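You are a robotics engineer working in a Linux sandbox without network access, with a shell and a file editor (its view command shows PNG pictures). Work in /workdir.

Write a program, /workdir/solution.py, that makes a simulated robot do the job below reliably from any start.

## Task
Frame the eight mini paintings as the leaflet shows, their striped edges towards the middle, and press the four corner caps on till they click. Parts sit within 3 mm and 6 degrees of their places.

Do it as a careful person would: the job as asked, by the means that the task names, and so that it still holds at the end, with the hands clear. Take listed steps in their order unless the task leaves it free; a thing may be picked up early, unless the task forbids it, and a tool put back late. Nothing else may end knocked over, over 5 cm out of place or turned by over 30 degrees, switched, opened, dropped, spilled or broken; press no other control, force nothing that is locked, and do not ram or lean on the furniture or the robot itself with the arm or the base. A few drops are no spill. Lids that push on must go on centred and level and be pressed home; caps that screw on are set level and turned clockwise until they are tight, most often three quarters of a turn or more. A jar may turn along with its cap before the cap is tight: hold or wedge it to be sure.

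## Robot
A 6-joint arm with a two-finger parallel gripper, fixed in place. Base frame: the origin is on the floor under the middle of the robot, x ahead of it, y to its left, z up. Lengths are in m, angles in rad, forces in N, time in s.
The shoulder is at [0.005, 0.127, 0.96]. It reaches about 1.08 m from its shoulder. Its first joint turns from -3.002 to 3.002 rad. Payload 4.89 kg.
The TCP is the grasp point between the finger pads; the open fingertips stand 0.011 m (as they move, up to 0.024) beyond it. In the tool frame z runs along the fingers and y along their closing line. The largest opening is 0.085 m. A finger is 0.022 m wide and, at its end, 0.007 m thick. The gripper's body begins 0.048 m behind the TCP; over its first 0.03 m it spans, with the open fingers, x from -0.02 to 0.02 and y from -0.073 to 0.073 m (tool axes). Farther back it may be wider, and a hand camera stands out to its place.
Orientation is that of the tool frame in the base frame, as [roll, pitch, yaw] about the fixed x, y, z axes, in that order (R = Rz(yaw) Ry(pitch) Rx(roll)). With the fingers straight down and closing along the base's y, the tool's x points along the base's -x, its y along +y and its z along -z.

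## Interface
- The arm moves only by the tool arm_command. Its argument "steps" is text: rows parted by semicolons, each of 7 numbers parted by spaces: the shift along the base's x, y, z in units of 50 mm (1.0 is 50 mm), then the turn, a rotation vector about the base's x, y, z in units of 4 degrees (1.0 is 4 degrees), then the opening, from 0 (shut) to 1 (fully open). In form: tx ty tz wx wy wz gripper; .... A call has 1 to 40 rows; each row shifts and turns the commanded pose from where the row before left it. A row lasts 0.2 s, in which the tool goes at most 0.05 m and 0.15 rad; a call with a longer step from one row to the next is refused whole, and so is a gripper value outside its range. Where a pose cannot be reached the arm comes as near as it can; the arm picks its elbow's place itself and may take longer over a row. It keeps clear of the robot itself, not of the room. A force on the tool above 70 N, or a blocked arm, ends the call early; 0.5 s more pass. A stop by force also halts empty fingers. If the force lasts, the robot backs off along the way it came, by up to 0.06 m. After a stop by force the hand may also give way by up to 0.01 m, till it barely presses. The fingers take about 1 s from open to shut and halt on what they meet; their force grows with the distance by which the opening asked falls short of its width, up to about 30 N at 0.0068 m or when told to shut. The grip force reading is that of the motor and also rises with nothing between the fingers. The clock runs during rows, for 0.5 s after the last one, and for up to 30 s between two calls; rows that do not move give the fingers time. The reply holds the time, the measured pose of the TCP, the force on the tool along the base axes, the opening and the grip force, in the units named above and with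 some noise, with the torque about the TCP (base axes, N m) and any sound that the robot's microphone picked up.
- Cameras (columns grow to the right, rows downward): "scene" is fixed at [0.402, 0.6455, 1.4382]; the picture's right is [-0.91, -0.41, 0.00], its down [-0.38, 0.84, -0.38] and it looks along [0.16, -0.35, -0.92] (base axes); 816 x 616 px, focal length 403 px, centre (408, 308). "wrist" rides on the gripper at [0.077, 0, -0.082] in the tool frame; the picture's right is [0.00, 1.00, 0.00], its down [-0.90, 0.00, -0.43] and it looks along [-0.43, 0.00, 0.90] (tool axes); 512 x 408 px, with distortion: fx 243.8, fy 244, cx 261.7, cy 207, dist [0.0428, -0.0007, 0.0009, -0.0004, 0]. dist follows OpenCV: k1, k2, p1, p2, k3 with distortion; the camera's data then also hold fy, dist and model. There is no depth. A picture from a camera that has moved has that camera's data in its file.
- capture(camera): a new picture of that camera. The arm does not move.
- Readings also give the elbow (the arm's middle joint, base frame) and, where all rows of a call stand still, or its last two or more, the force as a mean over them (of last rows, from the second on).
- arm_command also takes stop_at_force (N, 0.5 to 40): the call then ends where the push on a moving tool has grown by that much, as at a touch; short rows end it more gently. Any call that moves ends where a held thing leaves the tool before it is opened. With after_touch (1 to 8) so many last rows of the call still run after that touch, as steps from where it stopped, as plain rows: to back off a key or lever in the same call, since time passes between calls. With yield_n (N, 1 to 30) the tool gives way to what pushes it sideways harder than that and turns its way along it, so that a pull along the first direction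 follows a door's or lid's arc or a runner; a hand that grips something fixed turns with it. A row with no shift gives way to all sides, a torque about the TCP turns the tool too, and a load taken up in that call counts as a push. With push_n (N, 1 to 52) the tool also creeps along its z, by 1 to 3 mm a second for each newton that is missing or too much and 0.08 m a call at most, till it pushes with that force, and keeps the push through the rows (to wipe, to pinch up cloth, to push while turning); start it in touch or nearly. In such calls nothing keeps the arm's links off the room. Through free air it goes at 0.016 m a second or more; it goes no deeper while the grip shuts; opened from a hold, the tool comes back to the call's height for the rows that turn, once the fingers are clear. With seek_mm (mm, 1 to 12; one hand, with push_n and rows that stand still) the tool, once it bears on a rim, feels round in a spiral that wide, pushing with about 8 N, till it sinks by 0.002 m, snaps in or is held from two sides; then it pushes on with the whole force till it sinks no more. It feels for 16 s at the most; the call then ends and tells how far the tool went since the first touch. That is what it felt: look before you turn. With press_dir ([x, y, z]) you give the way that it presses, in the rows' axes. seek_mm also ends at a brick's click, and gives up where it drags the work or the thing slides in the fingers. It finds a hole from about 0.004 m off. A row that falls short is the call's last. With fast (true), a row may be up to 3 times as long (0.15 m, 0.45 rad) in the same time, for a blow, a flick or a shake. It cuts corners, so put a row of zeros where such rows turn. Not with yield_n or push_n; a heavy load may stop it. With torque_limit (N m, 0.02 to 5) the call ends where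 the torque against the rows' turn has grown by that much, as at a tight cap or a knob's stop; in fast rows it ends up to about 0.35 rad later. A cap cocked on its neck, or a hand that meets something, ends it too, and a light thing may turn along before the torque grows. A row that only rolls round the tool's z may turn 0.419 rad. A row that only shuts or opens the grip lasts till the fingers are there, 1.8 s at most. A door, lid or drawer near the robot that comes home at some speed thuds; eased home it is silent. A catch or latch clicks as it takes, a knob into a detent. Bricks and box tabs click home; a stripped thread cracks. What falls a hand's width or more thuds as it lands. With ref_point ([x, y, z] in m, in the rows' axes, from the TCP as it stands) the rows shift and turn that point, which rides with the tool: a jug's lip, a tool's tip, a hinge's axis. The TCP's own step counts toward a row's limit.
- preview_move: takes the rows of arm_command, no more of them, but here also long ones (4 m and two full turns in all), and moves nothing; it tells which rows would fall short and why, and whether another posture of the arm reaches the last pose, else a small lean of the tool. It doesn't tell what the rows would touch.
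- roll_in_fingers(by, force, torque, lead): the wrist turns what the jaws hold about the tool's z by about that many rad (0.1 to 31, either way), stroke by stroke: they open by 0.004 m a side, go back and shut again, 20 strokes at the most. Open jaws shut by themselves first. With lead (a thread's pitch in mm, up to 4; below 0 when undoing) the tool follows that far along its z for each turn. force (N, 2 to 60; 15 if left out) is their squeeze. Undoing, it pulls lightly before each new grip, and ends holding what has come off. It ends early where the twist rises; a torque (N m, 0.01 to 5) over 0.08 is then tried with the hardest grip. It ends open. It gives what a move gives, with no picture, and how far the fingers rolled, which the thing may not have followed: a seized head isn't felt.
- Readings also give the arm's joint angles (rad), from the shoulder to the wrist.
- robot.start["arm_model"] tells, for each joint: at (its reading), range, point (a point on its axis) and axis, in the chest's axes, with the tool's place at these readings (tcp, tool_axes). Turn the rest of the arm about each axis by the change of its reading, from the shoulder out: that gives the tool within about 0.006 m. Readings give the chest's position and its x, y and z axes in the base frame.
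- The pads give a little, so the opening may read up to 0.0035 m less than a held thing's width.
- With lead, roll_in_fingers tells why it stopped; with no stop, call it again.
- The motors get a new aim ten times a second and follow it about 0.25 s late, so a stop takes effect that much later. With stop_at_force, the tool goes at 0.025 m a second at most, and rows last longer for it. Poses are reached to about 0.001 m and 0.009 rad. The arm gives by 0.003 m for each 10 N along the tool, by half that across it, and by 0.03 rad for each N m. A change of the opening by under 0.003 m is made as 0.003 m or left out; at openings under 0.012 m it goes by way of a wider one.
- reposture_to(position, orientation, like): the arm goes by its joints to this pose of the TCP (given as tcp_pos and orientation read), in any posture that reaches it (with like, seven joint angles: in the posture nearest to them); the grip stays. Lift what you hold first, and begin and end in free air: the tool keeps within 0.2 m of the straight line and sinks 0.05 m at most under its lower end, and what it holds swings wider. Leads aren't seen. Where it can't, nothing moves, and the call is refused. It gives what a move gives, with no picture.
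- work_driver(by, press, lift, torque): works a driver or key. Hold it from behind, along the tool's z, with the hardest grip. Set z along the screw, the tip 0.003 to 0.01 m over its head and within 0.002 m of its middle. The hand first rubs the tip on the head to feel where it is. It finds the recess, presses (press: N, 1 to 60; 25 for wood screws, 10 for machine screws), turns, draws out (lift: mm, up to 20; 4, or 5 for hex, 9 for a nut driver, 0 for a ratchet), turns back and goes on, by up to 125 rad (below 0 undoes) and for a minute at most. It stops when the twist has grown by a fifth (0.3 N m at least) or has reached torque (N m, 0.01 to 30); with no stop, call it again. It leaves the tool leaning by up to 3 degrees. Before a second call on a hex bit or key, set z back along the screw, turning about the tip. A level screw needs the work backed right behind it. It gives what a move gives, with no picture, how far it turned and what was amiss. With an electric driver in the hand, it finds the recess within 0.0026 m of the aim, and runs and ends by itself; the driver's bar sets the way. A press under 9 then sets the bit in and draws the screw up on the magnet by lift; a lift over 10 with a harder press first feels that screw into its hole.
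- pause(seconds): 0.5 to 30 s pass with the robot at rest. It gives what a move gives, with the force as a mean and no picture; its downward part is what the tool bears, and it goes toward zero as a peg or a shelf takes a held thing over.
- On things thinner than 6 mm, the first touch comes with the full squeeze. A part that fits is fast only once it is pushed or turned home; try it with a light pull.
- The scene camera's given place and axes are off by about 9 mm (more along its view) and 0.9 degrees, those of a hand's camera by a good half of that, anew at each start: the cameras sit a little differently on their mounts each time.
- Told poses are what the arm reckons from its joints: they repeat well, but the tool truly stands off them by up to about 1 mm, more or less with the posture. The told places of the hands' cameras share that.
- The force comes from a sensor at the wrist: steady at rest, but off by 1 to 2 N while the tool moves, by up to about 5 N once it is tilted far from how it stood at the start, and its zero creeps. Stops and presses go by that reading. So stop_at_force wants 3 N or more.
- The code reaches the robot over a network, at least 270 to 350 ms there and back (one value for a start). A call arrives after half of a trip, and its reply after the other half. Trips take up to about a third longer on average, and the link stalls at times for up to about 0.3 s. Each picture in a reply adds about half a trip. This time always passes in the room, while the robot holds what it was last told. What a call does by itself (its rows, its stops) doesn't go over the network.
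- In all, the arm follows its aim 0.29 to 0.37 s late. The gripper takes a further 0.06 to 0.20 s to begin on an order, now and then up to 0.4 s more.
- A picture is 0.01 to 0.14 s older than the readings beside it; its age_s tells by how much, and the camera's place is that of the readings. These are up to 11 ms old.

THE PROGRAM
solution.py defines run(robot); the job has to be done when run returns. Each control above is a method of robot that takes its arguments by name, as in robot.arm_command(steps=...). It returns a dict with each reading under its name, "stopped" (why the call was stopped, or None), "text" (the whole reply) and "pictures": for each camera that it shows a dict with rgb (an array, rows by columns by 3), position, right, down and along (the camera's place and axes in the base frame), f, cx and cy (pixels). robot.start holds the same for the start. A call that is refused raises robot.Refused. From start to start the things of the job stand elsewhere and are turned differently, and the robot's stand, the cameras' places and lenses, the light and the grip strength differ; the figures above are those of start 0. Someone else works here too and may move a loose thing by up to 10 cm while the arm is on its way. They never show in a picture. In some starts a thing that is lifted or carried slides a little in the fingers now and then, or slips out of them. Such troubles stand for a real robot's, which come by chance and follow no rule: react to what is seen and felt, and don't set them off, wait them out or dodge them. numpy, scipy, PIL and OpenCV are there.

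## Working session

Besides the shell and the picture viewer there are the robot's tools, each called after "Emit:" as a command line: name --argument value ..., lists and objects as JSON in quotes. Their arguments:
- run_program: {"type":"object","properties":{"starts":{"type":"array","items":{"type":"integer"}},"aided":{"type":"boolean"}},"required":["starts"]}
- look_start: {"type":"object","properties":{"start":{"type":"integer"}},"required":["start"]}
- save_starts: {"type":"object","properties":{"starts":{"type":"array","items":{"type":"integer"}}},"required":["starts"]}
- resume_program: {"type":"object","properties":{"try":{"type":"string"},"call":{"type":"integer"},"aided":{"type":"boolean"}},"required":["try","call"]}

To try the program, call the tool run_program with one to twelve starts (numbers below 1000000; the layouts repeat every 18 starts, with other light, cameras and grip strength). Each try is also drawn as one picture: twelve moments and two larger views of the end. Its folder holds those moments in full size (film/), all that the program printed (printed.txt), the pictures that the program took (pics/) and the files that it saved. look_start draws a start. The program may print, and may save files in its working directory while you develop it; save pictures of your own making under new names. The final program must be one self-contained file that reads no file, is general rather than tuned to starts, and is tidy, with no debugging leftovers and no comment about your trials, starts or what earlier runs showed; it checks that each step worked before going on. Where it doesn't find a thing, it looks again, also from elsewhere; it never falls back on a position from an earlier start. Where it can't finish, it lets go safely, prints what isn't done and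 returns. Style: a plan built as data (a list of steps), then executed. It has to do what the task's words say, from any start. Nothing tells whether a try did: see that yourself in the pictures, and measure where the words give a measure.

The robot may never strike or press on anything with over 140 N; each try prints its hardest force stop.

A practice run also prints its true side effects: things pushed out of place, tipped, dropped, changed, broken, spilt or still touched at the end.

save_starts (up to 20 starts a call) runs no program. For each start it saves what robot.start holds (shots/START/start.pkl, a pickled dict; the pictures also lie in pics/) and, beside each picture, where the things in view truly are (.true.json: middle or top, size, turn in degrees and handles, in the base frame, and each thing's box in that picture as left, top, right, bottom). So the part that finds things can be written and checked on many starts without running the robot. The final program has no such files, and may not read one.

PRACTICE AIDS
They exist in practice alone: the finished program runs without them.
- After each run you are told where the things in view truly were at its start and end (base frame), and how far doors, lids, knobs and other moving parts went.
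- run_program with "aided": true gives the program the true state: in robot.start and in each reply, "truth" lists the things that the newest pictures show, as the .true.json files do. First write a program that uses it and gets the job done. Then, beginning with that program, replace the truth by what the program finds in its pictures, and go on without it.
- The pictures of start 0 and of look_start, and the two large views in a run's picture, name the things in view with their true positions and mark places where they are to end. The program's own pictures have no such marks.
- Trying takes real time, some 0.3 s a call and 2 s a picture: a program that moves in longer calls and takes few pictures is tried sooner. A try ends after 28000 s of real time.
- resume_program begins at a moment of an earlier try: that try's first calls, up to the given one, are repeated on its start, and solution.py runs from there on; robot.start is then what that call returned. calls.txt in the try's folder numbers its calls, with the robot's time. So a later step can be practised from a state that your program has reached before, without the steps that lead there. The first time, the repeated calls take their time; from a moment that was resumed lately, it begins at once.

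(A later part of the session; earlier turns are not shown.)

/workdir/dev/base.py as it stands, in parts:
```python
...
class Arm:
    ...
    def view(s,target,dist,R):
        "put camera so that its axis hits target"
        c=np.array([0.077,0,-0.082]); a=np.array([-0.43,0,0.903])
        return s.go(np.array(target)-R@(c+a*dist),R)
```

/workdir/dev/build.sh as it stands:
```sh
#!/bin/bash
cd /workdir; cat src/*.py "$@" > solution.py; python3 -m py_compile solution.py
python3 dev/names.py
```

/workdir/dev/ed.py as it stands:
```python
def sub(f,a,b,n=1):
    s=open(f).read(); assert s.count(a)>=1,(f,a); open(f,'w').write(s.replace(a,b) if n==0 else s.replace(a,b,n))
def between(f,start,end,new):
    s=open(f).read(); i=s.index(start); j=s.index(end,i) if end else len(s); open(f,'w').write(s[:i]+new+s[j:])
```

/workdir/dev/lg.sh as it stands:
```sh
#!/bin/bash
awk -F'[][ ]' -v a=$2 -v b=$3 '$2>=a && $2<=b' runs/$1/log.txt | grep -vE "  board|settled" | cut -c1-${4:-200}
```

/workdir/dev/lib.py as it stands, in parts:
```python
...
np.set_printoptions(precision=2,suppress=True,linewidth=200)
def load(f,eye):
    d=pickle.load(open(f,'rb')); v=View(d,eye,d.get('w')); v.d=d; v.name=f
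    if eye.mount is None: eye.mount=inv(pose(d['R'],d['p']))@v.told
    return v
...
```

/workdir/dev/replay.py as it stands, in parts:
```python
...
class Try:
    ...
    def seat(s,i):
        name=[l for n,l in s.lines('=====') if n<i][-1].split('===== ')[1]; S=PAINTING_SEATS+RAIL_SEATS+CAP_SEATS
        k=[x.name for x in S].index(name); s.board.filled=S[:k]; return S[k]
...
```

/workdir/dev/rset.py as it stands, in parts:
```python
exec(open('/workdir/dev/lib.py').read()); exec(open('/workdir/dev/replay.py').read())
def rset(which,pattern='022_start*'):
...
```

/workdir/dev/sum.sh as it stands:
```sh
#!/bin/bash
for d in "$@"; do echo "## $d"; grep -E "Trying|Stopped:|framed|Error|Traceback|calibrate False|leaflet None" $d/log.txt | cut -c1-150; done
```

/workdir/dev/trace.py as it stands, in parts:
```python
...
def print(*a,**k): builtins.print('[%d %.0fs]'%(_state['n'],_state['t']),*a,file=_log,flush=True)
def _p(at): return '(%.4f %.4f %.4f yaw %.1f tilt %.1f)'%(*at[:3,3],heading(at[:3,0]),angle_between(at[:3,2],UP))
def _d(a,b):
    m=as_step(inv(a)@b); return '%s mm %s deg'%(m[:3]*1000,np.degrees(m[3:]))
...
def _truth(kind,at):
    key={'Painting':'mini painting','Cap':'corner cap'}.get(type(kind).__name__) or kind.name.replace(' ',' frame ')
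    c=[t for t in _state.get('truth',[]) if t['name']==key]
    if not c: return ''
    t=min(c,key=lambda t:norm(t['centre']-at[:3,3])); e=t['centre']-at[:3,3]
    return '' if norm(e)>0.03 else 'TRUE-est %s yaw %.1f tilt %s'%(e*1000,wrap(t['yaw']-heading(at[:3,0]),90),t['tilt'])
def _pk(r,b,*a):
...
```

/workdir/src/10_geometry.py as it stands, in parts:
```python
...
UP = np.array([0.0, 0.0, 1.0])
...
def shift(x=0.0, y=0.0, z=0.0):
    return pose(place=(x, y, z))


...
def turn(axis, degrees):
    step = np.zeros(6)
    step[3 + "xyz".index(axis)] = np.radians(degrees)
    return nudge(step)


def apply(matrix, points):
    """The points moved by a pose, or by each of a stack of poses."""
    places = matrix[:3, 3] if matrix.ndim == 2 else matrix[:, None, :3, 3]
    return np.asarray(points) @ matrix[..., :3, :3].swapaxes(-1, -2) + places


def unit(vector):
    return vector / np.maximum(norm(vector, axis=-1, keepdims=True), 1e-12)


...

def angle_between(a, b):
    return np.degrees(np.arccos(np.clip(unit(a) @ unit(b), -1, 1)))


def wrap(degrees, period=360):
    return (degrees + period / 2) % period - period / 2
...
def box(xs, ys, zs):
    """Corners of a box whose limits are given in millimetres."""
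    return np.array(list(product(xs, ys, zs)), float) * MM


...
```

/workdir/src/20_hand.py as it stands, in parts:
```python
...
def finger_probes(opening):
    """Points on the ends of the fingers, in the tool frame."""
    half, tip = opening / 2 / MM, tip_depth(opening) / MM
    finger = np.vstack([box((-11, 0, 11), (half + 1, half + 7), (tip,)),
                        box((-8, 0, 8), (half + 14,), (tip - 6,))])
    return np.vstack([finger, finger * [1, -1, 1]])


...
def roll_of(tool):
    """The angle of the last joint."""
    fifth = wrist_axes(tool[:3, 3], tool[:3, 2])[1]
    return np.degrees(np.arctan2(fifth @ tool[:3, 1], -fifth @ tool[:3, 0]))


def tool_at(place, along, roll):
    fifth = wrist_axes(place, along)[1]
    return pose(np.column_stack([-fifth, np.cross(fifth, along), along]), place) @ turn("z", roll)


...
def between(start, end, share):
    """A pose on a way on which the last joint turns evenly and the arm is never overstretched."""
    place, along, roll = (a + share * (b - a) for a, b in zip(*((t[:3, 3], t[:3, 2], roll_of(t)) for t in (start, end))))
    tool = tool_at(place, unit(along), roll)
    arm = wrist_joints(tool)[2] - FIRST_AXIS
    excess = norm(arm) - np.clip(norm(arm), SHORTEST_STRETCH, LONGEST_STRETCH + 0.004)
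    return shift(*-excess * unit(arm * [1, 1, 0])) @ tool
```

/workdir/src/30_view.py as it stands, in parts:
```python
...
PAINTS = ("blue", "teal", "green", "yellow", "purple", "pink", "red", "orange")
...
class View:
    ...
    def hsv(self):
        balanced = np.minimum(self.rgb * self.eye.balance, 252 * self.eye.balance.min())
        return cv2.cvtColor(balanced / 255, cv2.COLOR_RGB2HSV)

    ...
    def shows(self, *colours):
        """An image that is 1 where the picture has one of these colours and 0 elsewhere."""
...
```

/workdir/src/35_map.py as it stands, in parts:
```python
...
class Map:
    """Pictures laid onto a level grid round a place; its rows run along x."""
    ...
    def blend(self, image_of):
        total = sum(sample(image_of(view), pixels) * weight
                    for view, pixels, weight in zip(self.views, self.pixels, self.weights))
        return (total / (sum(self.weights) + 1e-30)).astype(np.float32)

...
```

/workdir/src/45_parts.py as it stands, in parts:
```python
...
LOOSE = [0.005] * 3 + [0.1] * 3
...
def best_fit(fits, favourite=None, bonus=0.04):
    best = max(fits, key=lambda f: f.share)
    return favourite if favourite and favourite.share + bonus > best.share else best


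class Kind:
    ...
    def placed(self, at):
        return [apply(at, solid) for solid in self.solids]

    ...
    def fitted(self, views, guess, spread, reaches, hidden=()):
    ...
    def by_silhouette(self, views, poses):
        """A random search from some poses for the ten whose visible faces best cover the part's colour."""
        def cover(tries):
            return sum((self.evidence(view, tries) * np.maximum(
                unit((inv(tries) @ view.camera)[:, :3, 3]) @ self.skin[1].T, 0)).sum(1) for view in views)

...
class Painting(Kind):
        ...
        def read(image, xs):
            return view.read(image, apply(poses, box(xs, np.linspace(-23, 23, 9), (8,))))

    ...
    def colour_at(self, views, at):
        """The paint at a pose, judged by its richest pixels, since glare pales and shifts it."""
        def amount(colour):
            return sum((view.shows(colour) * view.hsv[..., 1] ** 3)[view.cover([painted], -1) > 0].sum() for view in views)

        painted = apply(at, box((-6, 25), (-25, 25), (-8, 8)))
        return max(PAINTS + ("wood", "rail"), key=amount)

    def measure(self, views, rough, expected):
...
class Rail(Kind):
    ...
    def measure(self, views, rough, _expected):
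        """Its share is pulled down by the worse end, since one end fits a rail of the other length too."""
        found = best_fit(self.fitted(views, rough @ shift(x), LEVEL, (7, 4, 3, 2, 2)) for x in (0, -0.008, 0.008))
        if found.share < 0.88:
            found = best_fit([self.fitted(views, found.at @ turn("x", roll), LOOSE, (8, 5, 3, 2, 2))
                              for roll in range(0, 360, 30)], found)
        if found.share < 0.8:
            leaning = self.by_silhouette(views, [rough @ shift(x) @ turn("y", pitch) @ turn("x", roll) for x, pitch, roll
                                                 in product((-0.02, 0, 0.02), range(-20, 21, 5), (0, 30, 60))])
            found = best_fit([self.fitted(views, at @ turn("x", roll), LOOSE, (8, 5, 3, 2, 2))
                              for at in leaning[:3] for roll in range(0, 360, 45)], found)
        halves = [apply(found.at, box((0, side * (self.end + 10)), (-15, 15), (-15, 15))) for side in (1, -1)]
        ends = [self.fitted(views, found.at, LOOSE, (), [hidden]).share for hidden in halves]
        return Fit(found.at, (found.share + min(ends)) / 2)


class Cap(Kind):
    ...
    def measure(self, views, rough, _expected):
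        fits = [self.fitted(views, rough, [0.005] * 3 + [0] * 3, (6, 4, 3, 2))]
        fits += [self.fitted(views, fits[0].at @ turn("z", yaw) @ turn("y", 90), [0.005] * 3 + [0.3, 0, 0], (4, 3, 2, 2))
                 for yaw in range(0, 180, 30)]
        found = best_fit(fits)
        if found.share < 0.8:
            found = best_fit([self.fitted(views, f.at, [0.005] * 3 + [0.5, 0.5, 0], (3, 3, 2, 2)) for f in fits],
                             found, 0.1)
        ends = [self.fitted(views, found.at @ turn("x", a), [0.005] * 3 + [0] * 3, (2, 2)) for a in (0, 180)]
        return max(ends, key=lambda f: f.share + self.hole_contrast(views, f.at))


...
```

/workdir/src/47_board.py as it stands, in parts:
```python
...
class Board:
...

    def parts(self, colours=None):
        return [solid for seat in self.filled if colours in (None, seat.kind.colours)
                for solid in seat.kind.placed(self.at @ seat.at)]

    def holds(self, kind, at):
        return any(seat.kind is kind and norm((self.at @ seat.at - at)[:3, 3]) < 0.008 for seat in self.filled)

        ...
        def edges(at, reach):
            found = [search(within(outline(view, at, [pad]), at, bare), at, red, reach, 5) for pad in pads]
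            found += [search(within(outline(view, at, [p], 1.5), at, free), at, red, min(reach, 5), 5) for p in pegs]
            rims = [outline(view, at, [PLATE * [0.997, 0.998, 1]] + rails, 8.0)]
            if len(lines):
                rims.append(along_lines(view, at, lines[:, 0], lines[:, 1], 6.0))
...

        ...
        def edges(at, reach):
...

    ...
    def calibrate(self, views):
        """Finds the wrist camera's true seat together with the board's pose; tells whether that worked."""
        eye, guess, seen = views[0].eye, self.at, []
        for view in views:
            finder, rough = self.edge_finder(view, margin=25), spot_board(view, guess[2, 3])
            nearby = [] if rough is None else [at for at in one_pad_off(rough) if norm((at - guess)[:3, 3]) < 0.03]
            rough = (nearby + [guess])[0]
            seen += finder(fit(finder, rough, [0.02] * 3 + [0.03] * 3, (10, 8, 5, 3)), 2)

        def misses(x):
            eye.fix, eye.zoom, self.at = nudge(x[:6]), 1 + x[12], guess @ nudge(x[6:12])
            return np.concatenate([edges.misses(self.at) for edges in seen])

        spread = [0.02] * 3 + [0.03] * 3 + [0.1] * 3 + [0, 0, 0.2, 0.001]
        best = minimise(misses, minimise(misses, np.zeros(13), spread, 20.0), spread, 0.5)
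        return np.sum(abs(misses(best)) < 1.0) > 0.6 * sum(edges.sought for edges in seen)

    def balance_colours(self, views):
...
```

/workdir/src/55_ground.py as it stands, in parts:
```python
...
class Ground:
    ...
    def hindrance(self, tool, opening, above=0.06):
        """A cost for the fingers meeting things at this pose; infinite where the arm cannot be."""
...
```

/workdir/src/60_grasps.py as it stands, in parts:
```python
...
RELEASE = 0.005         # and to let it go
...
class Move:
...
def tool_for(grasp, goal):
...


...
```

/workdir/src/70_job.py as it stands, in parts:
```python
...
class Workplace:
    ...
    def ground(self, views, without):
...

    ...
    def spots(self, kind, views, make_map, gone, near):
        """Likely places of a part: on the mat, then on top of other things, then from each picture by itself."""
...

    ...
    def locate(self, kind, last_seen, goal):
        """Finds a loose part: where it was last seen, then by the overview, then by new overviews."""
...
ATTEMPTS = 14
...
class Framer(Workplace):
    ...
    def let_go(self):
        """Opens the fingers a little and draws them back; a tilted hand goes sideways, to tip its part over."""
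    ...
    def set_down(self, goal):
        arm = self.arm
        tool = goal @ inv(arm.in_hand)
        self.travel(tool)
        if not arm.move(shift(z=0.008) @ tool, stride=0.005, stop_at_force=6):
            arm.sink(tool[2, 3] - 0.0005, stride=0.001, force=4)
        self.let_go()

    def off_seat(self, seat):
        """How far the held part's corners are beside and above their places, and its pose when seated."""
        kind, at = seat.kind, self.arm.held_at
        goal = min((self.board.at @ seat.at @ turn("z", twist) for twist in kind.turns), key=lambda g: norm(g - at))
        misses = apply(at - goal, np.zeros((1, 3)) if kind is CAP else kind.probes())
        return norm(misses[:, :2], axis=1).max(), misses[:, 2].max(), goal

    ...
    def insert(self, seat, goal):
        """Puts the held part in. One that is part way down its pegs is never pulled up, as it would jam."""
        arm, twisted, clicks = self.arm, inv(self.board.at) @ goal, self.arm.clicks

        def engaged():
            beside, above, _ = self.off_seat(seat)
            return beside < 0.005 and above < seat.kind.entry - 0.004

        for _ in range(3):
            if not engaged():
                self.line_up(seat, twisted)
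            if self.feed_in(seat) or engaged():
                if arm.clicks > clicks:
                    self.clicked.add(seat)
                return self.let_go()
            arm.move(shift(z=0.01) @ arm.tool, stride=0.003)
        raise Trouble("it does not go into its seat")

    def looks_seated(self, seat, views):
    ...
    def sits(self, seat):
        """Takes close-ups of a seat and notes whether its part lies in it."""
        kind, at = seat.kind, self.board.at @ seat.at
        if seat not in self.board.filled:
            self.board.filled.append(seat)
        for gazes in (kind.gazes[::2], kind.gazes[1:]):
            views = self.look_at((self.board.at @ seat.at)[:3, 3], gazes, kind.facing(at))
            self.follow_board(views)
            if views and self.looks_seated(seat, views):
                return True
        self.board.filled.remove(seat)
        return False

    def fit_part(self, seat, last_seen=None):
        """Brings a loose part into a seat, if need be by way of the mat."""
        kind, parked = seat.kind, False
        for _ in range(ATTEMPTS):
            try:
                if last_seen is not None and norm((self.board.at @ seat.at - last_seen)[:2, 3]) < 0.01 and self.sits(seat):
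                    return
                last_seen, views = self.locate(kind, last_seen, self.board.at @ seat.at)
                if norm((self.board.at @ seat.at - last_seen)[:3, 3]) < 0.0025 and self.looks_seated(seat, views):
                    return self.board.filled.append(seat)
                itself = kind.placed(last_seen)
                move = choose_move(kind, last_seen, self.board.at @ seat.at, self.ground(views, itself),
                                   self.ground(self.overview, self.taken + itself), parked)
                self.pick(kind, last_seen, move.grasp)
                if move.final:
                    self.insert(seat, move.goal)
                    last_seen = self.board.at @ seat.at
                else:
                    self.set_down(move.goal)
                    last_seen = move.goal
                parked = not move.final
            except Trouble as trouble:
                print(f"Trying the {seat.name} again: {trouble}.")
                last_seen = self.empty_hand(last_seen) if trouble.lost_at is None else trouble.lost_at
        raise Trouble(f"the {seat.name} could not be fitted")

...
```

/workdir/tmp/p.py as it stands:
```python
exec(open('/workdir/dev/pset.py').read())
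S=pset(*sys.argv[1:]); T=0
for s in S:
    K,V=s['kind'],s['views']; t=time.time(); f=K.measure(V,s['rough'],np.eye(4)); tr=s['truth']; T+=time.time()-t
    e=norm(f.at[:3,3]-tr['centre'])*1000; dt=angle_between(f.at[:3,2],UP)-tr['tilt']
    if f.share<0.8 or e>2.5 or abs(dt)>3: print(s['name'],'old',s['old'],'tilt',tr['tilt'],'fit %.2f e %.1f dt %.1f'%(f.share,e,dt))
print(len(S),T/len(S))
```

```bash
cd /workdir; dev/lg.sh 024_start45 700 880 190 | grep -v examine | awk '/UPSET short/{n++} n>=1' | sed 's/TRUE-est/T/' | grep -vE "push_n|in hand" | tail -42
```

```text
[737 1618s] UPSET short rail 35.9660440291545
[742 1633s]   picked; precheck 0.3 mm share 0.95 w 0.0200
[745 1646s]   let go at [ 148.35 -270.85   14.24]
[748 1652s] ===== right rail
[754 1662s]   measure short rail (0.8264 0.0509 0.7587 yaw 79.9 tilt 90.8) share 0.88 T [-0.38  0.13  0.34] yaw 0.1 tilt 90
[754 1662s]   move final False cost 1.0/7.7 lean 0 tcp [-0.    0.   18.02] slack 16 roll -86/-86 tooltilt 1/0 goal (0.8250 0.0500 0.7590 yaw 80.0 tilt 90.0) cpu 3.0
[759 1680s]   picked; precheck 0.3 mm share 0.92 w 0.0200
[762 1687s]   let go at [ 139.11 -270.42    9.35]
[771 1702s]   measure short rail (0.8260 0.0502 0.7586 yaw 80.2 tilt 90.5) share 0.86 T [-0.02  0.83  0.38] yaw -0.2 tilt 90
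[771 1702s]   move final False cost 10.0/35.6 lean 0 tcp [ 0.   -0.   27.02] slack 16 roll 94/6 tooltilt 1/52 goal (0.7650 -0.0300 0.7630 yaw 180.0 tilt 38.0) cpu 2.6
[776 1719s]   picked; precheck 0.3 mm share 0.90 w 0.0200
[779 1730s]     {'stop_at_force': 4} [0.7647, -0.0089, 0.7817] F [1.6, -0.2, 1.4] T [0.1, 0.15, -0.11] w 0.02 stopped in row 9: the force on the tool ch  
[779 1730s]   let go at [  78.82 -350.83   16.28]
[780 1733s]     {} [0.7645, -0.0095, 0.7837] F [2.1, -1.7, 5.6] T [0.22, 0.21, -0.16] w 0.0239 None  [1.86, -1.47, 5.02]
[788 1746s]   measure short rail (0.7656 -0.0392 0.7590 yaw 0.3 tilt 89.5) share 0.87 T [-0.55  0.19 -0.03] yaw -0.3 tilt 90
[788 1746s]   move final False cost 9.2/32.0 lean 0 tcp [ 0.    0.   27.02] slack 16 roll -14/6 tooltilt 1/52 goal (0.7650 -0.0300 0.7630 yaw -0.0 tilt 38.0) cpu 2.5
[793 1762s]   picked; precheck 0.3 mm share 0.87 w 0.0200
[796 1772s]     {'stop_at_force': 4} [0.7649, -0.009, 0.7816] F [1.6, -0.1, 1.3] T [0.09, 0.16, -0.12] w 0.02 stopped in row 9: the force on the tool ch  
[796 1772s]   let go at [  78.35 -351.26   15.93]
[797 1774s]     {} [0.7654, -0.0093, 0.784] F [1.2, -1.7, 6.1] T [0.2, 0.25, -0.12] w 0.0239 None  [1.18, -1.35, 5.64]
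[805 1787s]   measure short rail (0.7650 -0.0410 0.7588 yaw -0.0 tilt 89.4) share 0.88 T [-0.03  0.03  0.24] yaw 0.0 tilt 90
[805 1787s]   move final False cost 9.2/32.1 lean 0 tcp [ 0.    0.   27.02] slack 16 roll -14/6 tooltilt 1/52 goal (0.7650 -0.0300 0.7630 yaw 0.0 tilt 38.0) cpu 2.5
[810 1804s]   picked; precheck 0.3 mm share 0.90 w 0.0200
[813 1813s]   let go at [  79.62 -351.35   13.74]
[822 1829s]   measure short rail (0.7653 -0.0216 0.7587 yaw -0.1 tilt 0.0) share 0.90 T [-0.34  0.55  0.28] yaw 0.1 tilt 0
[822 1829s]   move final True cost 0.1/0.2 lean 0 tcp [ 0.    0.   18.02] slack 16 roll -13/4 tooltilt 0/0 goal (0.6871 0.1713 0.7770 yaw -0.3 tilt 0.0) cpu 0.1
[827 1844s]   picked; precheck 0.2 mm share 0.93 w 0.0200
[833 1855s]     {'stop_at_force': 4.5} [0.6871, 0.1713, 0.8041] F [1.6, -0.8, 0.0] T [0.1, 0.19, 0.05] w 0.02 stopped in row 12: the force on the tool c  
[835 1858s]   fed True calls 3 [0.54 2.52]
[835 1858s]   let go at [   0.24 -149.86   29.43]
[842 1870s]   sits right rail True [ 0.35 -0.17 -0.29] mm [-1.22  0.61  0.01] deg share 0.74 True
[842 1870s] survey
[862 1900s] ===== far left cap
[868 1911s]   measure corner cap (0.5685 0.5639 0.7483 yaw 30.0 tilt 90.0) share 0.82 T [-0.49  0.13 -0.28] yaw -2.0 tilt 90
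[868 1911s]   move final False cost 7.8/17.0 lean 0 tcp [-0.  -0.  20.2] slack 16 roll 12/-7 tooltilt 0/0 goal (0.6350 0.5400 0.7575 yaw 130.0 tilt 90.0) cpu 1.6
[872 1922s]     {'stop_at_force': 6} [0.5679, 0.5638, 0.7721] F [1.2, -0.8, 1.0] T [0.11, 0.15, 0.04] w 0.0328 stopped in row 12: the force on the tool c  
[872 1922s] Trying the far left cap again: the fingers met something above it.
[878 1930s]   measure corner cap (0.5685 0.5640 0.7483 yaw 60.0 tilt 90.0) share 0.82 T [-0.53  0.03 -0.33] yaw -32.0 tilt 90
[878 1930s]   move final False cost 11.8/21.0 lean 10 tcp [-8.2  -0.   19.83] slack 16 roll 12/-7 tooltilt 10/10 goal (0.6350 0.5400 0.7575 yaw 40.0 tilt 90.0) cpu 1.6
```

```bash
cd /workdir; cat > tmp/e.py <<'E'
exec(open('dev/ed.py').read())
f='src/20_hand.py'
sub(f,'''    """Points on the ends of the fingers, in the tool frame."""''','''    """Points on the ends and the backs of the fingers, in the tool frame."""''')
sub(f,'''                        box((-8, 0, 8), (half + 14,), (tip - 6,))])
    return''','''                        box((-8, 0, 8), (half + 14,), (tip - 6,)),
                        box((0,), (half + 18,), (tip - 24, tip - 38))])
    return''')
sub(f,'''    place, along, roll = (a + share * (b - a) for a, b in zip(*((t[:3, 3], t[:3, 2], roll_of(t)) for t in (start, end))))
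    tool = tool_at(place, unit(along), roll)
''','''    blend = start + share * (end - start)
    tool = tool_at(blend[:3, 3], unit(blend[:3, 2]), roll_of(start) + share * (roll_of(end) - roll_of(start)))
''')
f='src/70_job.py'
sub(f,'''                return self.let_go()
''','''                self.let_go()
                return
''')
sub(f,'''                    return self.board.filled.append(seat)
''','''                    self.board.filled.append(seat)
                    return
''')
sub('src/47_board.py','''    def parts(self, colours=None):''','''    def pose_of(self, seat):
        return self.at @ seat.at

    def parts(self, colours=None):''')
sub('src/47_board.py','placed(self.at @ seat.at)','placed(self.pose_of(seat))')
sub('src/47_board.py','norm((self.at @ seat.at - at)','norm((self.pose_of(seat) - at)')
sub(f,'(self.board.at @ seat.at)[','self.board.pose_of(seat)[',0)
sub(f,'self.board.at @ seat.at','self.board.pose_of(seat)',0)
E
python3 tmp/e.py; dev/build.sh; awk 'length>120{print FILENAME": "FNR": "$0}' src/*.py; sed -n '/    def fit_part/,/    def empty_hand/p' src/70_job.py
```

```text
unused ['angle_between']
src/45_parts.py: 160:             return sum((view.shows(colour) * view.hsv[..., 1] ** 3)[view.cover([painted], -1) > 0].sum() for view in views)
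src/45_parts.py: 230:             leaning = self.by_silhouette(views, [rough @ shift(x) @ turn("y", pitch) @ turn("x", roll) for x, pitch, roll
src/45_parts.py: 267:         fits += [self.fitted(views, fits[0].at @ turn("z", yaw) @ turn("y", 90), [0.005] * 3 + [0.3, 0, 0], (4, 3, 2, 2))
src/60_grasps.py: 112:                 yield Move(grasp, goal, grasp.cost + cost + ground.hindrance(tool_for(grasp, goal), grasp.width + RELEASE))
src/70_job.py: 142:             for spot in self.spots(kind, views, lambda group, height: Map(group, middle + height * UP, half), [], rough):
src/70_job.py: 329:                 if last_seen is not None and norm((self.board.pose_of(seat) - last_seen)[:2, 3]) < 0.01 and self.sits(seat):
    def fit_part(self, seat, last_seen=None):
        """Brings a loose part into a seat, if need be by way of the mat."""
        kind, parked = seat.kind, False
        for _ in range(ATTEMPTS):
            try:
                if last_seen is not None and norm((self.board.pose_of(seat) - last_seen)[:2, 3]) < 0.01 and self.sits(seat):
                    return
                last_seen, views = self.locate(kind, last_seen, self.board.pose_of(seat))
                if norm((self.board.pose_of(seat) - last_seen)[:3, 3]) < 0.0025 and self.looks_seated(seat, views):
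                    self.board.filled.append(seat)
                    return
                itself = kind.placed(last_seen)
                move = choose_move(kind, last_seen, self.board.pose_of(seat), self.ground(views, itself),
                                   self.ground(self.overview, self.taken + itself), parked)
                self.pick(kind, last_seen, move.grasp)
                if move.final:
                    self.insert(seat, move.goal)
                    last_seen = self.board.pose_of(seat)
                else:
                    self.set_down(move.goal)
                    last_seen = move.goal
                parked = not move.final
            except Trouble as trouble:
                print(f"Trying the {seat.name} again: {trouble}.")
                last_seen = self.empty_hand(last_seen) if trouble.lost_at is None else trouble.lost_at
        raise Trouble(f"the {seat.name} could not be fitted")

    def empty_hand(self, taken_from):
```

```bash
cd /workdir; cat > tmp/e.py <<'E'
exec(open('dev/ed.py').read())
ab='''def angle_between(a, b):
    return np.degrees(np.arccos(np.clip(unit(a) @ unit(b), -1, 1)))


'''
sub('src/10_geometry.py',ab,'')
sub('dev/trace.py','def _p(at)',ab.rstrip()+'\ndef _p(at)')
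sub('dev/lib.py','def load(',ab.rstrip()+'\ndef load(')
f='src/45_parts.py'
between(f,'        def amount(colour):','        return max(PAINTS +','''        def amount(colour):
            return sum((view.shows(colour) * weight).sum() for view, weight in zip(views, weights))

        painted = apply(at, box((-6, 25), (-25, 25), (-8, 8)))
        weights = [view.cover([painted], -1) * view.hsv[..., 1] ** 3 for view in views]
''')
between(f,'            leaning = self.by_silhouette','        halves = ','''            leaning = [rough @ shift(x) @ turn("y", pitch) @ turn("x", roll)
                       for x, pitch, roll in product((-0.02, 0, 0.02), range(-20, 21, 5), (0, 30, 60))]
            found = best_fit([self.fitted(views, at @ turn("x", roll), LOOSE, (8, 5, 3, 2, 2))
                              for at in self.by_silhouette(views, leaning)[:3] for roll in range(0, 360, 45)], found)
''')
between(f,'        fits += [self.fitted(views, fits[0].at','        found = best_fit(fits)','''        lying = [fits[0].at @ turn("z", yaw) @ turn("y", 90) for yaw in range(0, 180, 30)]
        fits += [self.fitted(views, at, [0.005] * 3 + [0.3, 0, 0], (4, 3, 2, 2)) for at in lying]
''')
sub('src/60_grasps.py','''                yield Move(grasp, goal, grasp.cost + cost + ground.hindrance(tool_for(grasp, goal), grasp.width + RELEASE))
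''','''                cost += ground.hindrance(tool_for(grasp, goal), grasp.width + RELEASE)
                yield Move(grasp, goal, grasp.cost + cost)
''')
f='src/70_job.py'
sub(f,'''            for spot in self.spots(kind, views, lambda group, height: Map(group, middle + height * UP, half), [], rough):
''','''            spots = self.spots(kind, views, lambda group, height: Map(group, middle + height * UP, half), [], rough)
            for spot in spots:
''')
between(f,'''        kind, parked = seat.kind, False
''','''                    self.board.filled.append(seat)
                    return
''','''        def way_home():
            return (self.board.pose_of(seat) - last_seen)[:3, 3]

        kind, parked = seat.kind, False
        for _ in range(ATTEMPTS):
            try:
                if last_seen is not None and norm(way_home()[:2]) < 0.01 and self.sits(seat):
                    return
                last_seen, views = self.locate(kind, last_seen, self.board.pose_of(seat))
                if norm(way_home()) < 0.0025 and self.looks_seated(seat, views):
''')
E
python3 tmp/e.py; dev/build.sh; awk 'length>120{print FILENAME": "FNR": "$0}' src/*.py; python3 tmp/p.py; dev/build.sh dev/trace.py
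```

```text
46/128 blue old 0.75 tilt 0 fit 0.75 e 1.4 dt 0.0
46/156 blue old 0.7 tilt 14 fit 0.71 e 2.4 dt 0.5
46/196 teal old 0.77 tilt 180 fit 0.79 e 1.1 dt -1.1
46/258 pink old 0.78 tilt 0 fit 0.78 e 1.3 dt 0.0
53 1.20194163412418
unused ['extra']
```

Emit:
run_program --starts '[50,51,52,53,56,57]'

```text
start 50: the program ran to its end; ended at 1473 s after 718 calls; force stops 0; side effects: none; picture: runs/025_start50/film.png
truly, at the start (base frame, m): backing board middle [0.53, 0.315, 0.772], turned -90.0 degrees; mini painting middle [0.435, 0.07, 0.757], turned -75.0 degrees; mini painting middle [0.534, 0.732, 0.756], turned 21.0 degrees; mini painting middle [0.574, 0.539, 0.757], turned 135.0 degrees; mini painting middle [0.489, -0.026, 0.757], turned -62.0 degrees; mini painting middle [0.525, -0.108, 0.754], turned -87.0 degrees; mini painting middle [0.422, 0.606, 0.757], turned -145.0 degrees; mini painting middle [0.579, 0.085, 0.757], turned -12.0 degrees; mini painting middle [0.547, 0.633, 0.757], turned 86.0 degrees; long frame rail middle [0.667, 0.315, 0.759], turned -90.0 degrees; short frame rail middle [0.695, 0.709, 0.759], turned 174.0 degrees; long frame rail middle [0.719, 0.315, 0.759], turned -90.0 degrees; short frame rail middle [0.76, -0.015, 0.756], turned 83.0 degrees; corner cap middle [0.779, 0.499, 0.747], turned 72.0 degrees; corner cap middle [0.694, 0.643, 0.756], turned -68.0 degrees; corner cap middle [0.603, -0.025, 0.756], turned 10.0 degrees
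truly, at the end (base frame, m): backing board middle [0.53, 0.315, 0.772], turned -90.0 degrees; mini painting middle [0.563, 0.415, 0.775], turned -90.0 degrees; mini painting middle [0.564, 0.349, 0.775], turned -90.0 degrees; mini painting middle [0.563, 0.282, 0.775], turned -90.0 degrees; mini painting middle [0.564, 0.216, 0.775], turned -90.0 degrees; mini painting middle [0.497, 0.415, 0.775], turned -90.0 degrees; mini painting middle [0.498, 0.348, 0.775], turned -90.0 degrees; mini painting middle [0.497, 0.283, 0.775], turned -90.0 degrees; mini painting middle [0.497, 0.217, 0.775], turned -90.0 degrees; long frame rail middle [0.446, 0.315, 0.777], turned -90.0 degrees; short frame rail middle [0.531, 0.165, 0.777], turned 180.0 degrees; long frame rail middle [0.615, 0.315, 0.777], turned -90.0 degrees; short frame rail middle [0.53, 0.466, 0.777], turned -180.0 degrees; corner cap middle [0.614, 0.466, 0.795], turned -29.0 degrees; corner cap middle [0.446, 0.465, 0.795], turned -57.0 degrees; corner cap middle [0.447, 0.165, 0.795], turned 25.0 degrees

start 51: the program ran to its end; ended at 1087 s after 548 calls; force stops 0; side effects: none; picture: runs/025_start51/film.png
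truly, at the start (base frame, m): backing board middle [0.509, 0.208, 0.772], turned 96.0 degrees; mini painting middle [0.64, -0.016, 0.757], turned -47.0 degrees; mini painting middle [0.544, 0.581, 0.757], turned -163.0 degrees; mini painting middle [0.412, 0.472, 0.755], turned -24.0 degrees; mini painting middle [0.554, -0.088, 0.757], turned -134.0 degrees; mini painting middle [0.434, -0.211, 0.753], turned -89.0 degrees; mini painting middle [0.423, 0.638, 0.754], turned 99.0 degrees; mini painting middle [0.603, -0.197, 0.757], turned -32.0 degrees; mini painting middle [0.555, 0.46, 0.757], turned 0.0 degrees; long frame rail middle [0.667, 0.215, 0.759], turned -90.0 degrees; short frame rail middle [0.705, 0.55, 0.759], turned -2.0 degrees; long frame rail middle [0.719, 0.215, 0.759], turned -90.0 degrees; short frame rail middle [0.71, -0.08, 0.759], turned -90.0 degrees; corner cap middle [0.605, 0.494, 0.756], turned -109.0 degrees; corner cap middle [0.629, 0.41, 0.756], turned 149.0 degrees; corner cap middle [0.405, -0.134, 0.748], turned -111.0 degrees
truly, at the end (base frame, m): backing board middle [0.509, 0.208, 0.772], turned 96.0 degrees; mini painting middle [0.531, 0.311, 0.775], turned -84.0 degrees; mini painting middle [0.539, 0.246, 0.775], turned -84.0 degrees; mini painting middle [0.546, 0.18, 0.775], turned -84.0 degrees; mini painting middle [0.552, 0.114, 0.775], turned -85.0 degrees; mini painting middle [0.466, 0.303, 0.775], turned -84.0 degrees; mini painting middle [0.472, 0.238, 0.775], turned -84.0 degrees; mini painting middle [0.48, 0.173, 0.775], turned -84.0 degrees; mini painting middle [0.486, 0.107, 0.775], turned -84.0 degrees; long frame rail middle [0.593, 0.217, 0.777], turned -84.0 degrees; short frame rail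 middle [0.493, 0.358, 0.777], turned 6.0 degrees; long frame rail middle [0.426, 0.199, 0.777], turned -84.0 degrees; short frame rail middle [0.525, 0.059, 0.777], turned 6.0 degrees; corner cap middle [0.41, 0.349, 0.795], turned -103.0 degrees; corner cap middle [0.577, 0.366, 0.795], turned 140.0 degrees; corner cap middle [0.442, 0.05, 0.795], turned -24.0 degrees

start 52: the program ran to its end; ended at 1075 s after 548 calls; force stops 0; side effects: none; picture: runs/025_start52/film.png
truly, at the start (base frame, m): backing board middle [0.58, 0.265, 0.772], turned -90.0 degrees; mini painting middle [0.505, 0.049, 0.757], turned 120.0 degrees; mini painting middle [0.575, 0.682, 0.756], turned 39.0 degrees; mini painting middle [0.52, 0.537, 0.757], turned -27.0 degrees; mini painting middle [0.64, -0.152, 0.755], turned 13.0 degrees; mini painting middle [0.546, -0.101, 0.757], turned 45.0 degrees; mini painting middle [0.67, 0.623, 0.757], turned -46.0 degrees; mini painting middle [0.456, -0.051, 0.754], turned 175.0 degrees; mini painting middle [0.677, 0.501, 0.757], turned -2.0 degrees; long frame rail middle [0.717, 0.265, 0.759], turned -90.0 degrees; short frame rail middle [0.76, 0.56, 0.759], turned -90.0 degrees; long frame rail middle [0.769, 0.265, 0.759], turned -90.0 degrees; short frame rail middle [0.791, -0.069, 0.759], turned 21.0 degrees; corner cap middle [0.461, 0.612, 0.747], turned -38.0 degrees; corner cap middle [0.508, 0.597, 0.756], turned -108.0 degrees; corner cap middle [0.669, -0.003, 0.756], turned -40.0 degrees
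truly, at the end (base frame, m): backing board middle [0.581, 0.265, 0.772], turned -90.0 degrees; mini painting middle [0.614, 0.363, 0.775], turned -90.0 degrees; mini painting middle [0.613, 0.299, 0.775], turned -90.0 degrees; mini painting middle [0.614, 0.232, 0.775], turned -90.0 degrees; mini painting middle [0.614, 0.167, 0.775], turned -90.0 degrees; mini painting middle [0.548, 0.364, 0.775], turned -90.0 degrees; mini painting middle [0.547, 0.298, 0.775], turned -90.0 degrees; mini painting middle [0.548, 0.232, 0.775], turned -90.0 degrees; mini painting middle [0.547, 0.166, 0.775], turned -90.0 degrees; long frame rail middle [0.665, 0.265, 0.777], turned -90.0 degrees; short frame rail middle [0.58, 0.415, 0.777], turned -180.0 degrees; long frame rail middle [0.497, 0.265, 0.777], turned -90.0 degrees; short frame rail middle [0.581, 0.115, 0.777], turned 0.0 degrees; corner cap middle [0.496, 0.415, 0.795], turned -8.0 degrees; corner cap middle [0.664, 0.415, 0.795], turned -124.0 degrees; corner cap middle [0.665, 0.115, 0.795], turned -25.0 degrees

start 53: the program ran to its end; ended at 1108 s after 581 calls; force stops 0; side effects: none; picture: runs/025_start53/film.png
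truly, at the start (base frame, m): backing board middle [0.535, 0.269, 0.772], turned -89.0 degrees; mini painting middle [0.568, 0.057, 0.757], turned 66.0 degrees; mini painting middle [0.621, 0.652, 0.757], turned -176.0 degrees; mini painting middle [0.438, 0.524, 0.757], turned -179.0 degrees; mini painting middle [0.561, -0.044, 0.757], turned 180.0 degrees; mini painting middle [0.416, -0.037, 0.754], turned 90.0 degrees; mini painting middle [0.44, 0.646, 0.757], turned -61.0 degrees; mini painting middle [0.492, -0.109, 0.757], turned -96.0 degrees; mini painting middle [0.631, 0.507, 0.757], turned -114.0 degrees; long frame rail middle [0.672, 0.271, 0.759], turned -89.0 degrees; short frame rail middle [0.709, 0.567, 0.759], turned -89.0 degrees; long frame rail middle [0.724, 0.272, 0.759], turned -89.0 degrees; short frame rail middle [0.668, -0.067, 0.759], turned -64.0 degrees; corner cap middle [0.407, 0.571, 0.748], turned 91.0 degrees; corner cap middle [0.669, 0.571, 0.756], turned -41.0 degrees; corner cap middle [0.409, 0.133, 0.748], turned -92.0 degrees
truly, at the end (base frame, m): backing board middle [0.535, 0.269, 0.772], turned -89.0 degrees; mini painting middle [0.566, 0.369, 0.775], turned -89.0 degrees; mini painting middle [0.567, 0.302, 0.775], turned -89.0 degrees; mini painting middle [0.568, 0.237, 0.775], turned -89.0 degrees; mini painting middle [0.57, 0.171, 0.775], turned -89.0 degrees; mini painting middle [0.5, 0.368, 0.775], turned -89.0 degrees; mini painting middle [0.501, 0.302, 0.775], turned -89.0 degrees; mini painting middle [0.502, 0.236, 0.775], turned -89.0 degrees; mini painting middle [0.504, 0.17, 0.775], turned -89.0 degrees; long frame rail middle [0.619, 0.27, 0.777], turned -89.0 degrees; short frame rail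 middle [0.532, 0.419, 0.777], turned -179.0 degrees; long frame rail middle [0.451, 0.268, 0.777], turned -89.0 degrees; short frame rail middle [0.538, 0.119, 0.777], turned 1.0 degrees; corner cap middle [0.448, 0.417, 0.795], turned 38.0 degrees; corner cap middle [0.616, 0.421, 0.795], turned -40.0 degrees; corner cap middle [0.454, 0.117, 0.795], turned -135.0 degrees

start 56: the program ran to its end; ended at 1257 s after 610 calls; force stops 0; side effects: none; picture: runs/025_start56/film.png
truly, at the start (base frame, m): backing board middle [0.522, 0.197, 0.772], turned 91.0 degrees; mini painting middle [0.414, -0.036, 0.754], turned 118.0 degrees; mini painting middle [0.682, 0.382, 0.757], turned 168.0 degrees; mini painting middle [0.508, 0.406, 0.757], turned -114.0 degrees; mini painting middle [0.527, -0.237, 0.757], turned -81.0 degrees; mini painting middle [0.511, -0.112, 0.757], turned -167.0 degrees; mini painting middle [0.438, 0.525, 0.757], turned -149.0 degrees; mini painting middle [0.436, -0.214, 0.757], turned 1.0 degrees; mini painting middle [0.6, 0.475, 0.757], turned -31.0 degrees; long frame rail middle [0.674, 0.172, 0.759], turned -90.0 degrees; short frame rail middle [0.712, 0.549, 0.759], turned 8.0 degrees; long frame rail middle [0.726, 0.172, 0.759], turned -90.0 degrees; short frame rail middle [0.66, -0.25, 0.758], turned -56.0 degrees; corner cap middle [0.535, 0.476, 0.756], turned -66.0 degrees; corner cap middle [0.538, 0.567, 0.756], turned -42.0 degrees; corner cap middle [0.787, -0.093, 0.747], turned 74.0 degrees
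truly, at the end (base frame, m): backing board middle [0.521, 0.167, 0.772], turned 91.0 degrees; mini painting middle [0.554, 0.266, 0.775], turned -89.0 degrees; mini painting middle [0.555, 0.2, 0.775], turned -89.0 degrees; mini painting middle [0.555, 0.134, 0.775], turned -89.0 degrees; mini painting middle [0.556, 0.069, 0.775], turned -89.0 degrees; mini painting middle [0.487, 0.265, 0.775], turned -90.0 degrees; mini painting middle [0.488, 0.199, 0.775], turned -89.0 degrees; mini painting middle [0.489, 0.134, 0.775], turned -89.0 degrees; mini painting middle [0.49, 0.067, 0.775], turned -90.0 degrees; long frame rail middle [0.605, 0.168, 0.777], turned -89.0 degrees; short frame rail middle [0.52, 0.317, 0.777], turned 1.0 degrees; long frame rail middle [0.437, 0.165, 0.777], turned -89.0 degrees; short frame rail middle [0.523, 0.016, 0.777], turned 1.0 degrees; corner cap middle [0.603, 0.318, 0.795], turned -80.0 degrees; corner cap middle [0.435, 0.316, 0.795], turned -53.0 degrees; corner cap middle [0.44, 0.016, 0.795], turned 124.0 degrees

start 57: the program ran to its end; ended at 1233 s after 637 calls; force stops 0; side effects: none; picture: runs/025_start57/film.png
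truly, at the start (base frame, m): backing board middle [0.53, 0.315, 0.772], turned -90.0 degrees; mini painting middle [0.631, 0.098, 0.757], turned 165.0 degrees; mini painting middle [0.635, 0.622, 0.757], turned 92.0 degrees; mini painting middle [0.443, 0.541, 0.757], turned -64.0 degrees; mini painting middle [0.611, -0.102, 0.755], turned -5.0 degrees; mini painting middle [0.445, 0.04, 0.757], turned -152.0 degrees; mini painting middle [0.425, 0.664, 0.757], turned -55.0 degrees; mini painting middle [0.481, -0.071, 0.757], turned -103.0 degrees; mini painting middle [0.511, 0.721, 0.757], turned -160.0 degrees; long frame rail middle [0.667, 0.315, 0.759], turned -90.0 degrees; short frame rail middle [0.705, 0.637, 0.759], turned 84.0 degrees; long frame rail middle [0.719, 0.315, 0.759], turned -90.0 degrees; short frame rail middle [0.761, -0.047, 0.757], turned -64.0 degrees; corner cap middle [0.651, 0.724, 0.756], turned 118.0 degrees; corner cap middle [0.59, 0.718, 0.756], turned 131.0 degrees; corner cap middle [0.548, 0.0, 0.756], turned -101.0 degrees
truly, at the end (base frame, m): backing board middle [0.53, 0.315, 0.772], turned -90.0 degrees; mini painting middle [0.563, 0.414, 0.775], turned -90.0 degrees; mini painting middle [0.563, 0.348, 0.775], turned -90.0 degrees; mini painting middle [0.563, 0.282, 0.775], turned -90.0 degrees; mini painting middle [0.564, 0.216, 0.775], turned -91.0 degrees; mini painting middle [0.497, 0.414, 0.775], turned -90.0 degrees; mini painting middle [0.497, 0.349, 0.775], turned -90.0 degrees; mini painting middle [0.498, 0.283, 0.775], turned -89.0 degrees; mini painting middle [0.498, 0.216, 0.775], turned -90.0 degrees; long frame rail middle [0.615, 0.315, 0.777], turned -90.0 degrees; short frame rail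 middle [0.53, 0.466, 0.777], turned 0.0 degrees; long frame rail middle [0.447, 0.315, 0.777], turned -90.0 degrees; short frame rail middle [0.531, 0.165, 0.777], turned 0.0 degrees; corner cap middle [0.446, 0.465, 0.795], turned 103.0 degrees; corner cap middle [0.614, 0.465, 0.795], turned 130.0 degrees; corner cap middle [0.614, 0.165, 0.795], turned -85.0 degrees
```

```bash
cd /workdir; dev/sum.sh runs/025*; cp solution.py dev/good_traced_025.py
```

```text
## runs/025_start50
[222 456s] Trying the orange painting again: it slipped out of the fingers.
[280 569s] Trying the far rail again: it is no longer where it was.
[394 800s] Trying the left rail again: it slipped out of the fingers.
[716 1468s] The paintings are framed and all four caps have clicked.
## runs/025_start51
[145 290s] Trying the purple painting again: it slipped out of the fingers.
[546 1082s] The paintings are framed and all four caps have clicked.
## runs/025_start52
[355 714s] Trying the left rail again: the fingers met something above it.
[546 1071s] The paintings are framed and all four caps have clicked.
## runs/025_start53
[579 1103s] The paintings are framed and all four caps have clicked.
## runs/025_start56
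[18 37s] calibrate False (0.5210 0.1987 0.8065 yaw 5.8 tilt 0.0) [ -7.67  23.45 -46.38] mm [ 0.22  2.33 -4.42] deg 0.9994566466825203
[36 82s] calibrate False (0.5226 0.1674 0.7521 yaw 0.8 tilt 0.0) [-20.39   0.29  -4.71] mm [-0.66  5.13  2.48] deg 1.0000112338906422
[567 1181s] Trying the near right cap again: it slipped out of the fingers.
[608 1252s] The paintings are framed and all four caps have clicked.
## runs/025_start57
[81 172s] Trying the teal painting again: it slipped out of the fingers.
[138 285s] Trying the yellow painting again: it is no longer where it was.
[179 363s] Trying the purple painting again: it slipped out of the fingers.
[452 877s] Trying the far left cap again: it slipped out of the fingers.
[635 1228s] The paintings are framed and all four caps have clicked.
```

View /workdir/runs/025_start51/film.png

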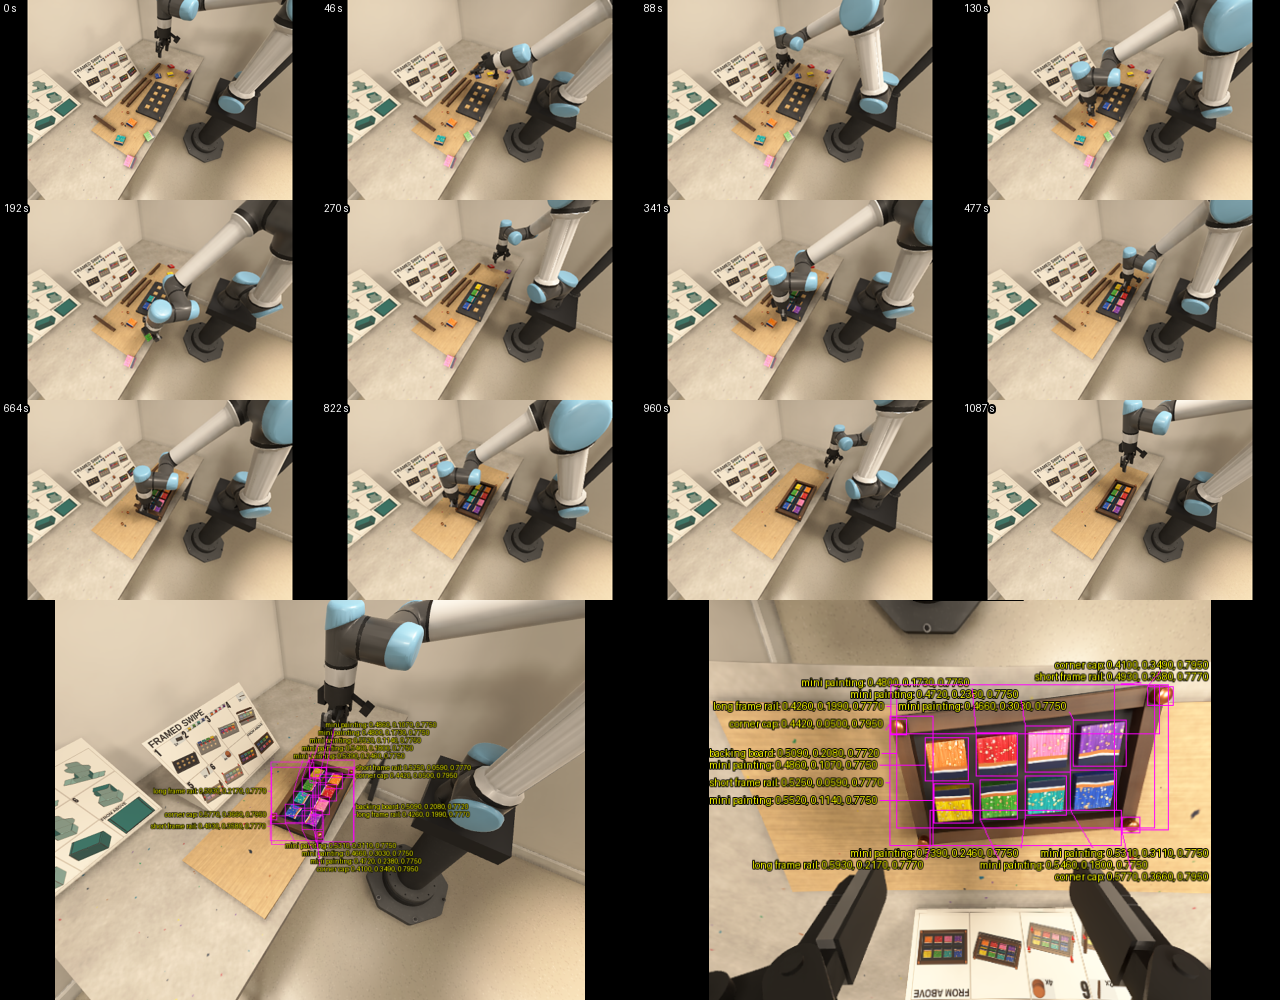

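```bash
cd /workdir; cat > tmp/e.py <<'E'
exec(open('dev/ed.py').read())
sub('src/47_board.py','''        return np.sum(abs(misses(best)) < 1.0) > 0.6 * sum(edges.sought for edges in seen)
''','''        worked = np.sum(abs(misses(best)) < 1.0) > 0.6 * sum(edges.sought for edges in seen)
        if not worked:
            eye.fix, eye.zoom = np.eye(4), 1.0
        return worked
''')
E
python3 tmp/e.py; dev/build.sh dev/trace.py; dev/lg.sh 025_start52 345 365 170; rm -rf runs/023* runs/02[0-4]*/pics
```

```text
unused ['extra']
[351 700s]   measure short rail (0.5803 0.4158 0.7824 yaw -0.1 tilt 3.5) share 0.78 
[351 700s]   move final True cost 0.3/0.6 lean 0 tcp [ 0.    0.   18.02] slack 16 roll 28/27 tooltilt 3/0 goal (0.5801 0.4153 0.7770 yaw 0.1 tilt 0.0) cpu 0.2
[355 714s]     {'stop_at_force': 6} [0.5787, 0.4148, 0.8052] F [-0.1, 0.1, -0.2] T [0.0, 0.0, 0.0] w 0.036 stopped in row 12: the force on the tool c  
[355 714s] Trying the left rail again: the fingers met something above it.
[361 728s]   sits left rail True [0.27 0.56 1.92] mm [ 2.39 -0.94 -0.43] deg share 0.55 True
[361 728s] ===== right rail
[361 728s]  examine short rail (0.7940 -0.0680 0.7590 yaw 21.0 tilt 0.0)
```

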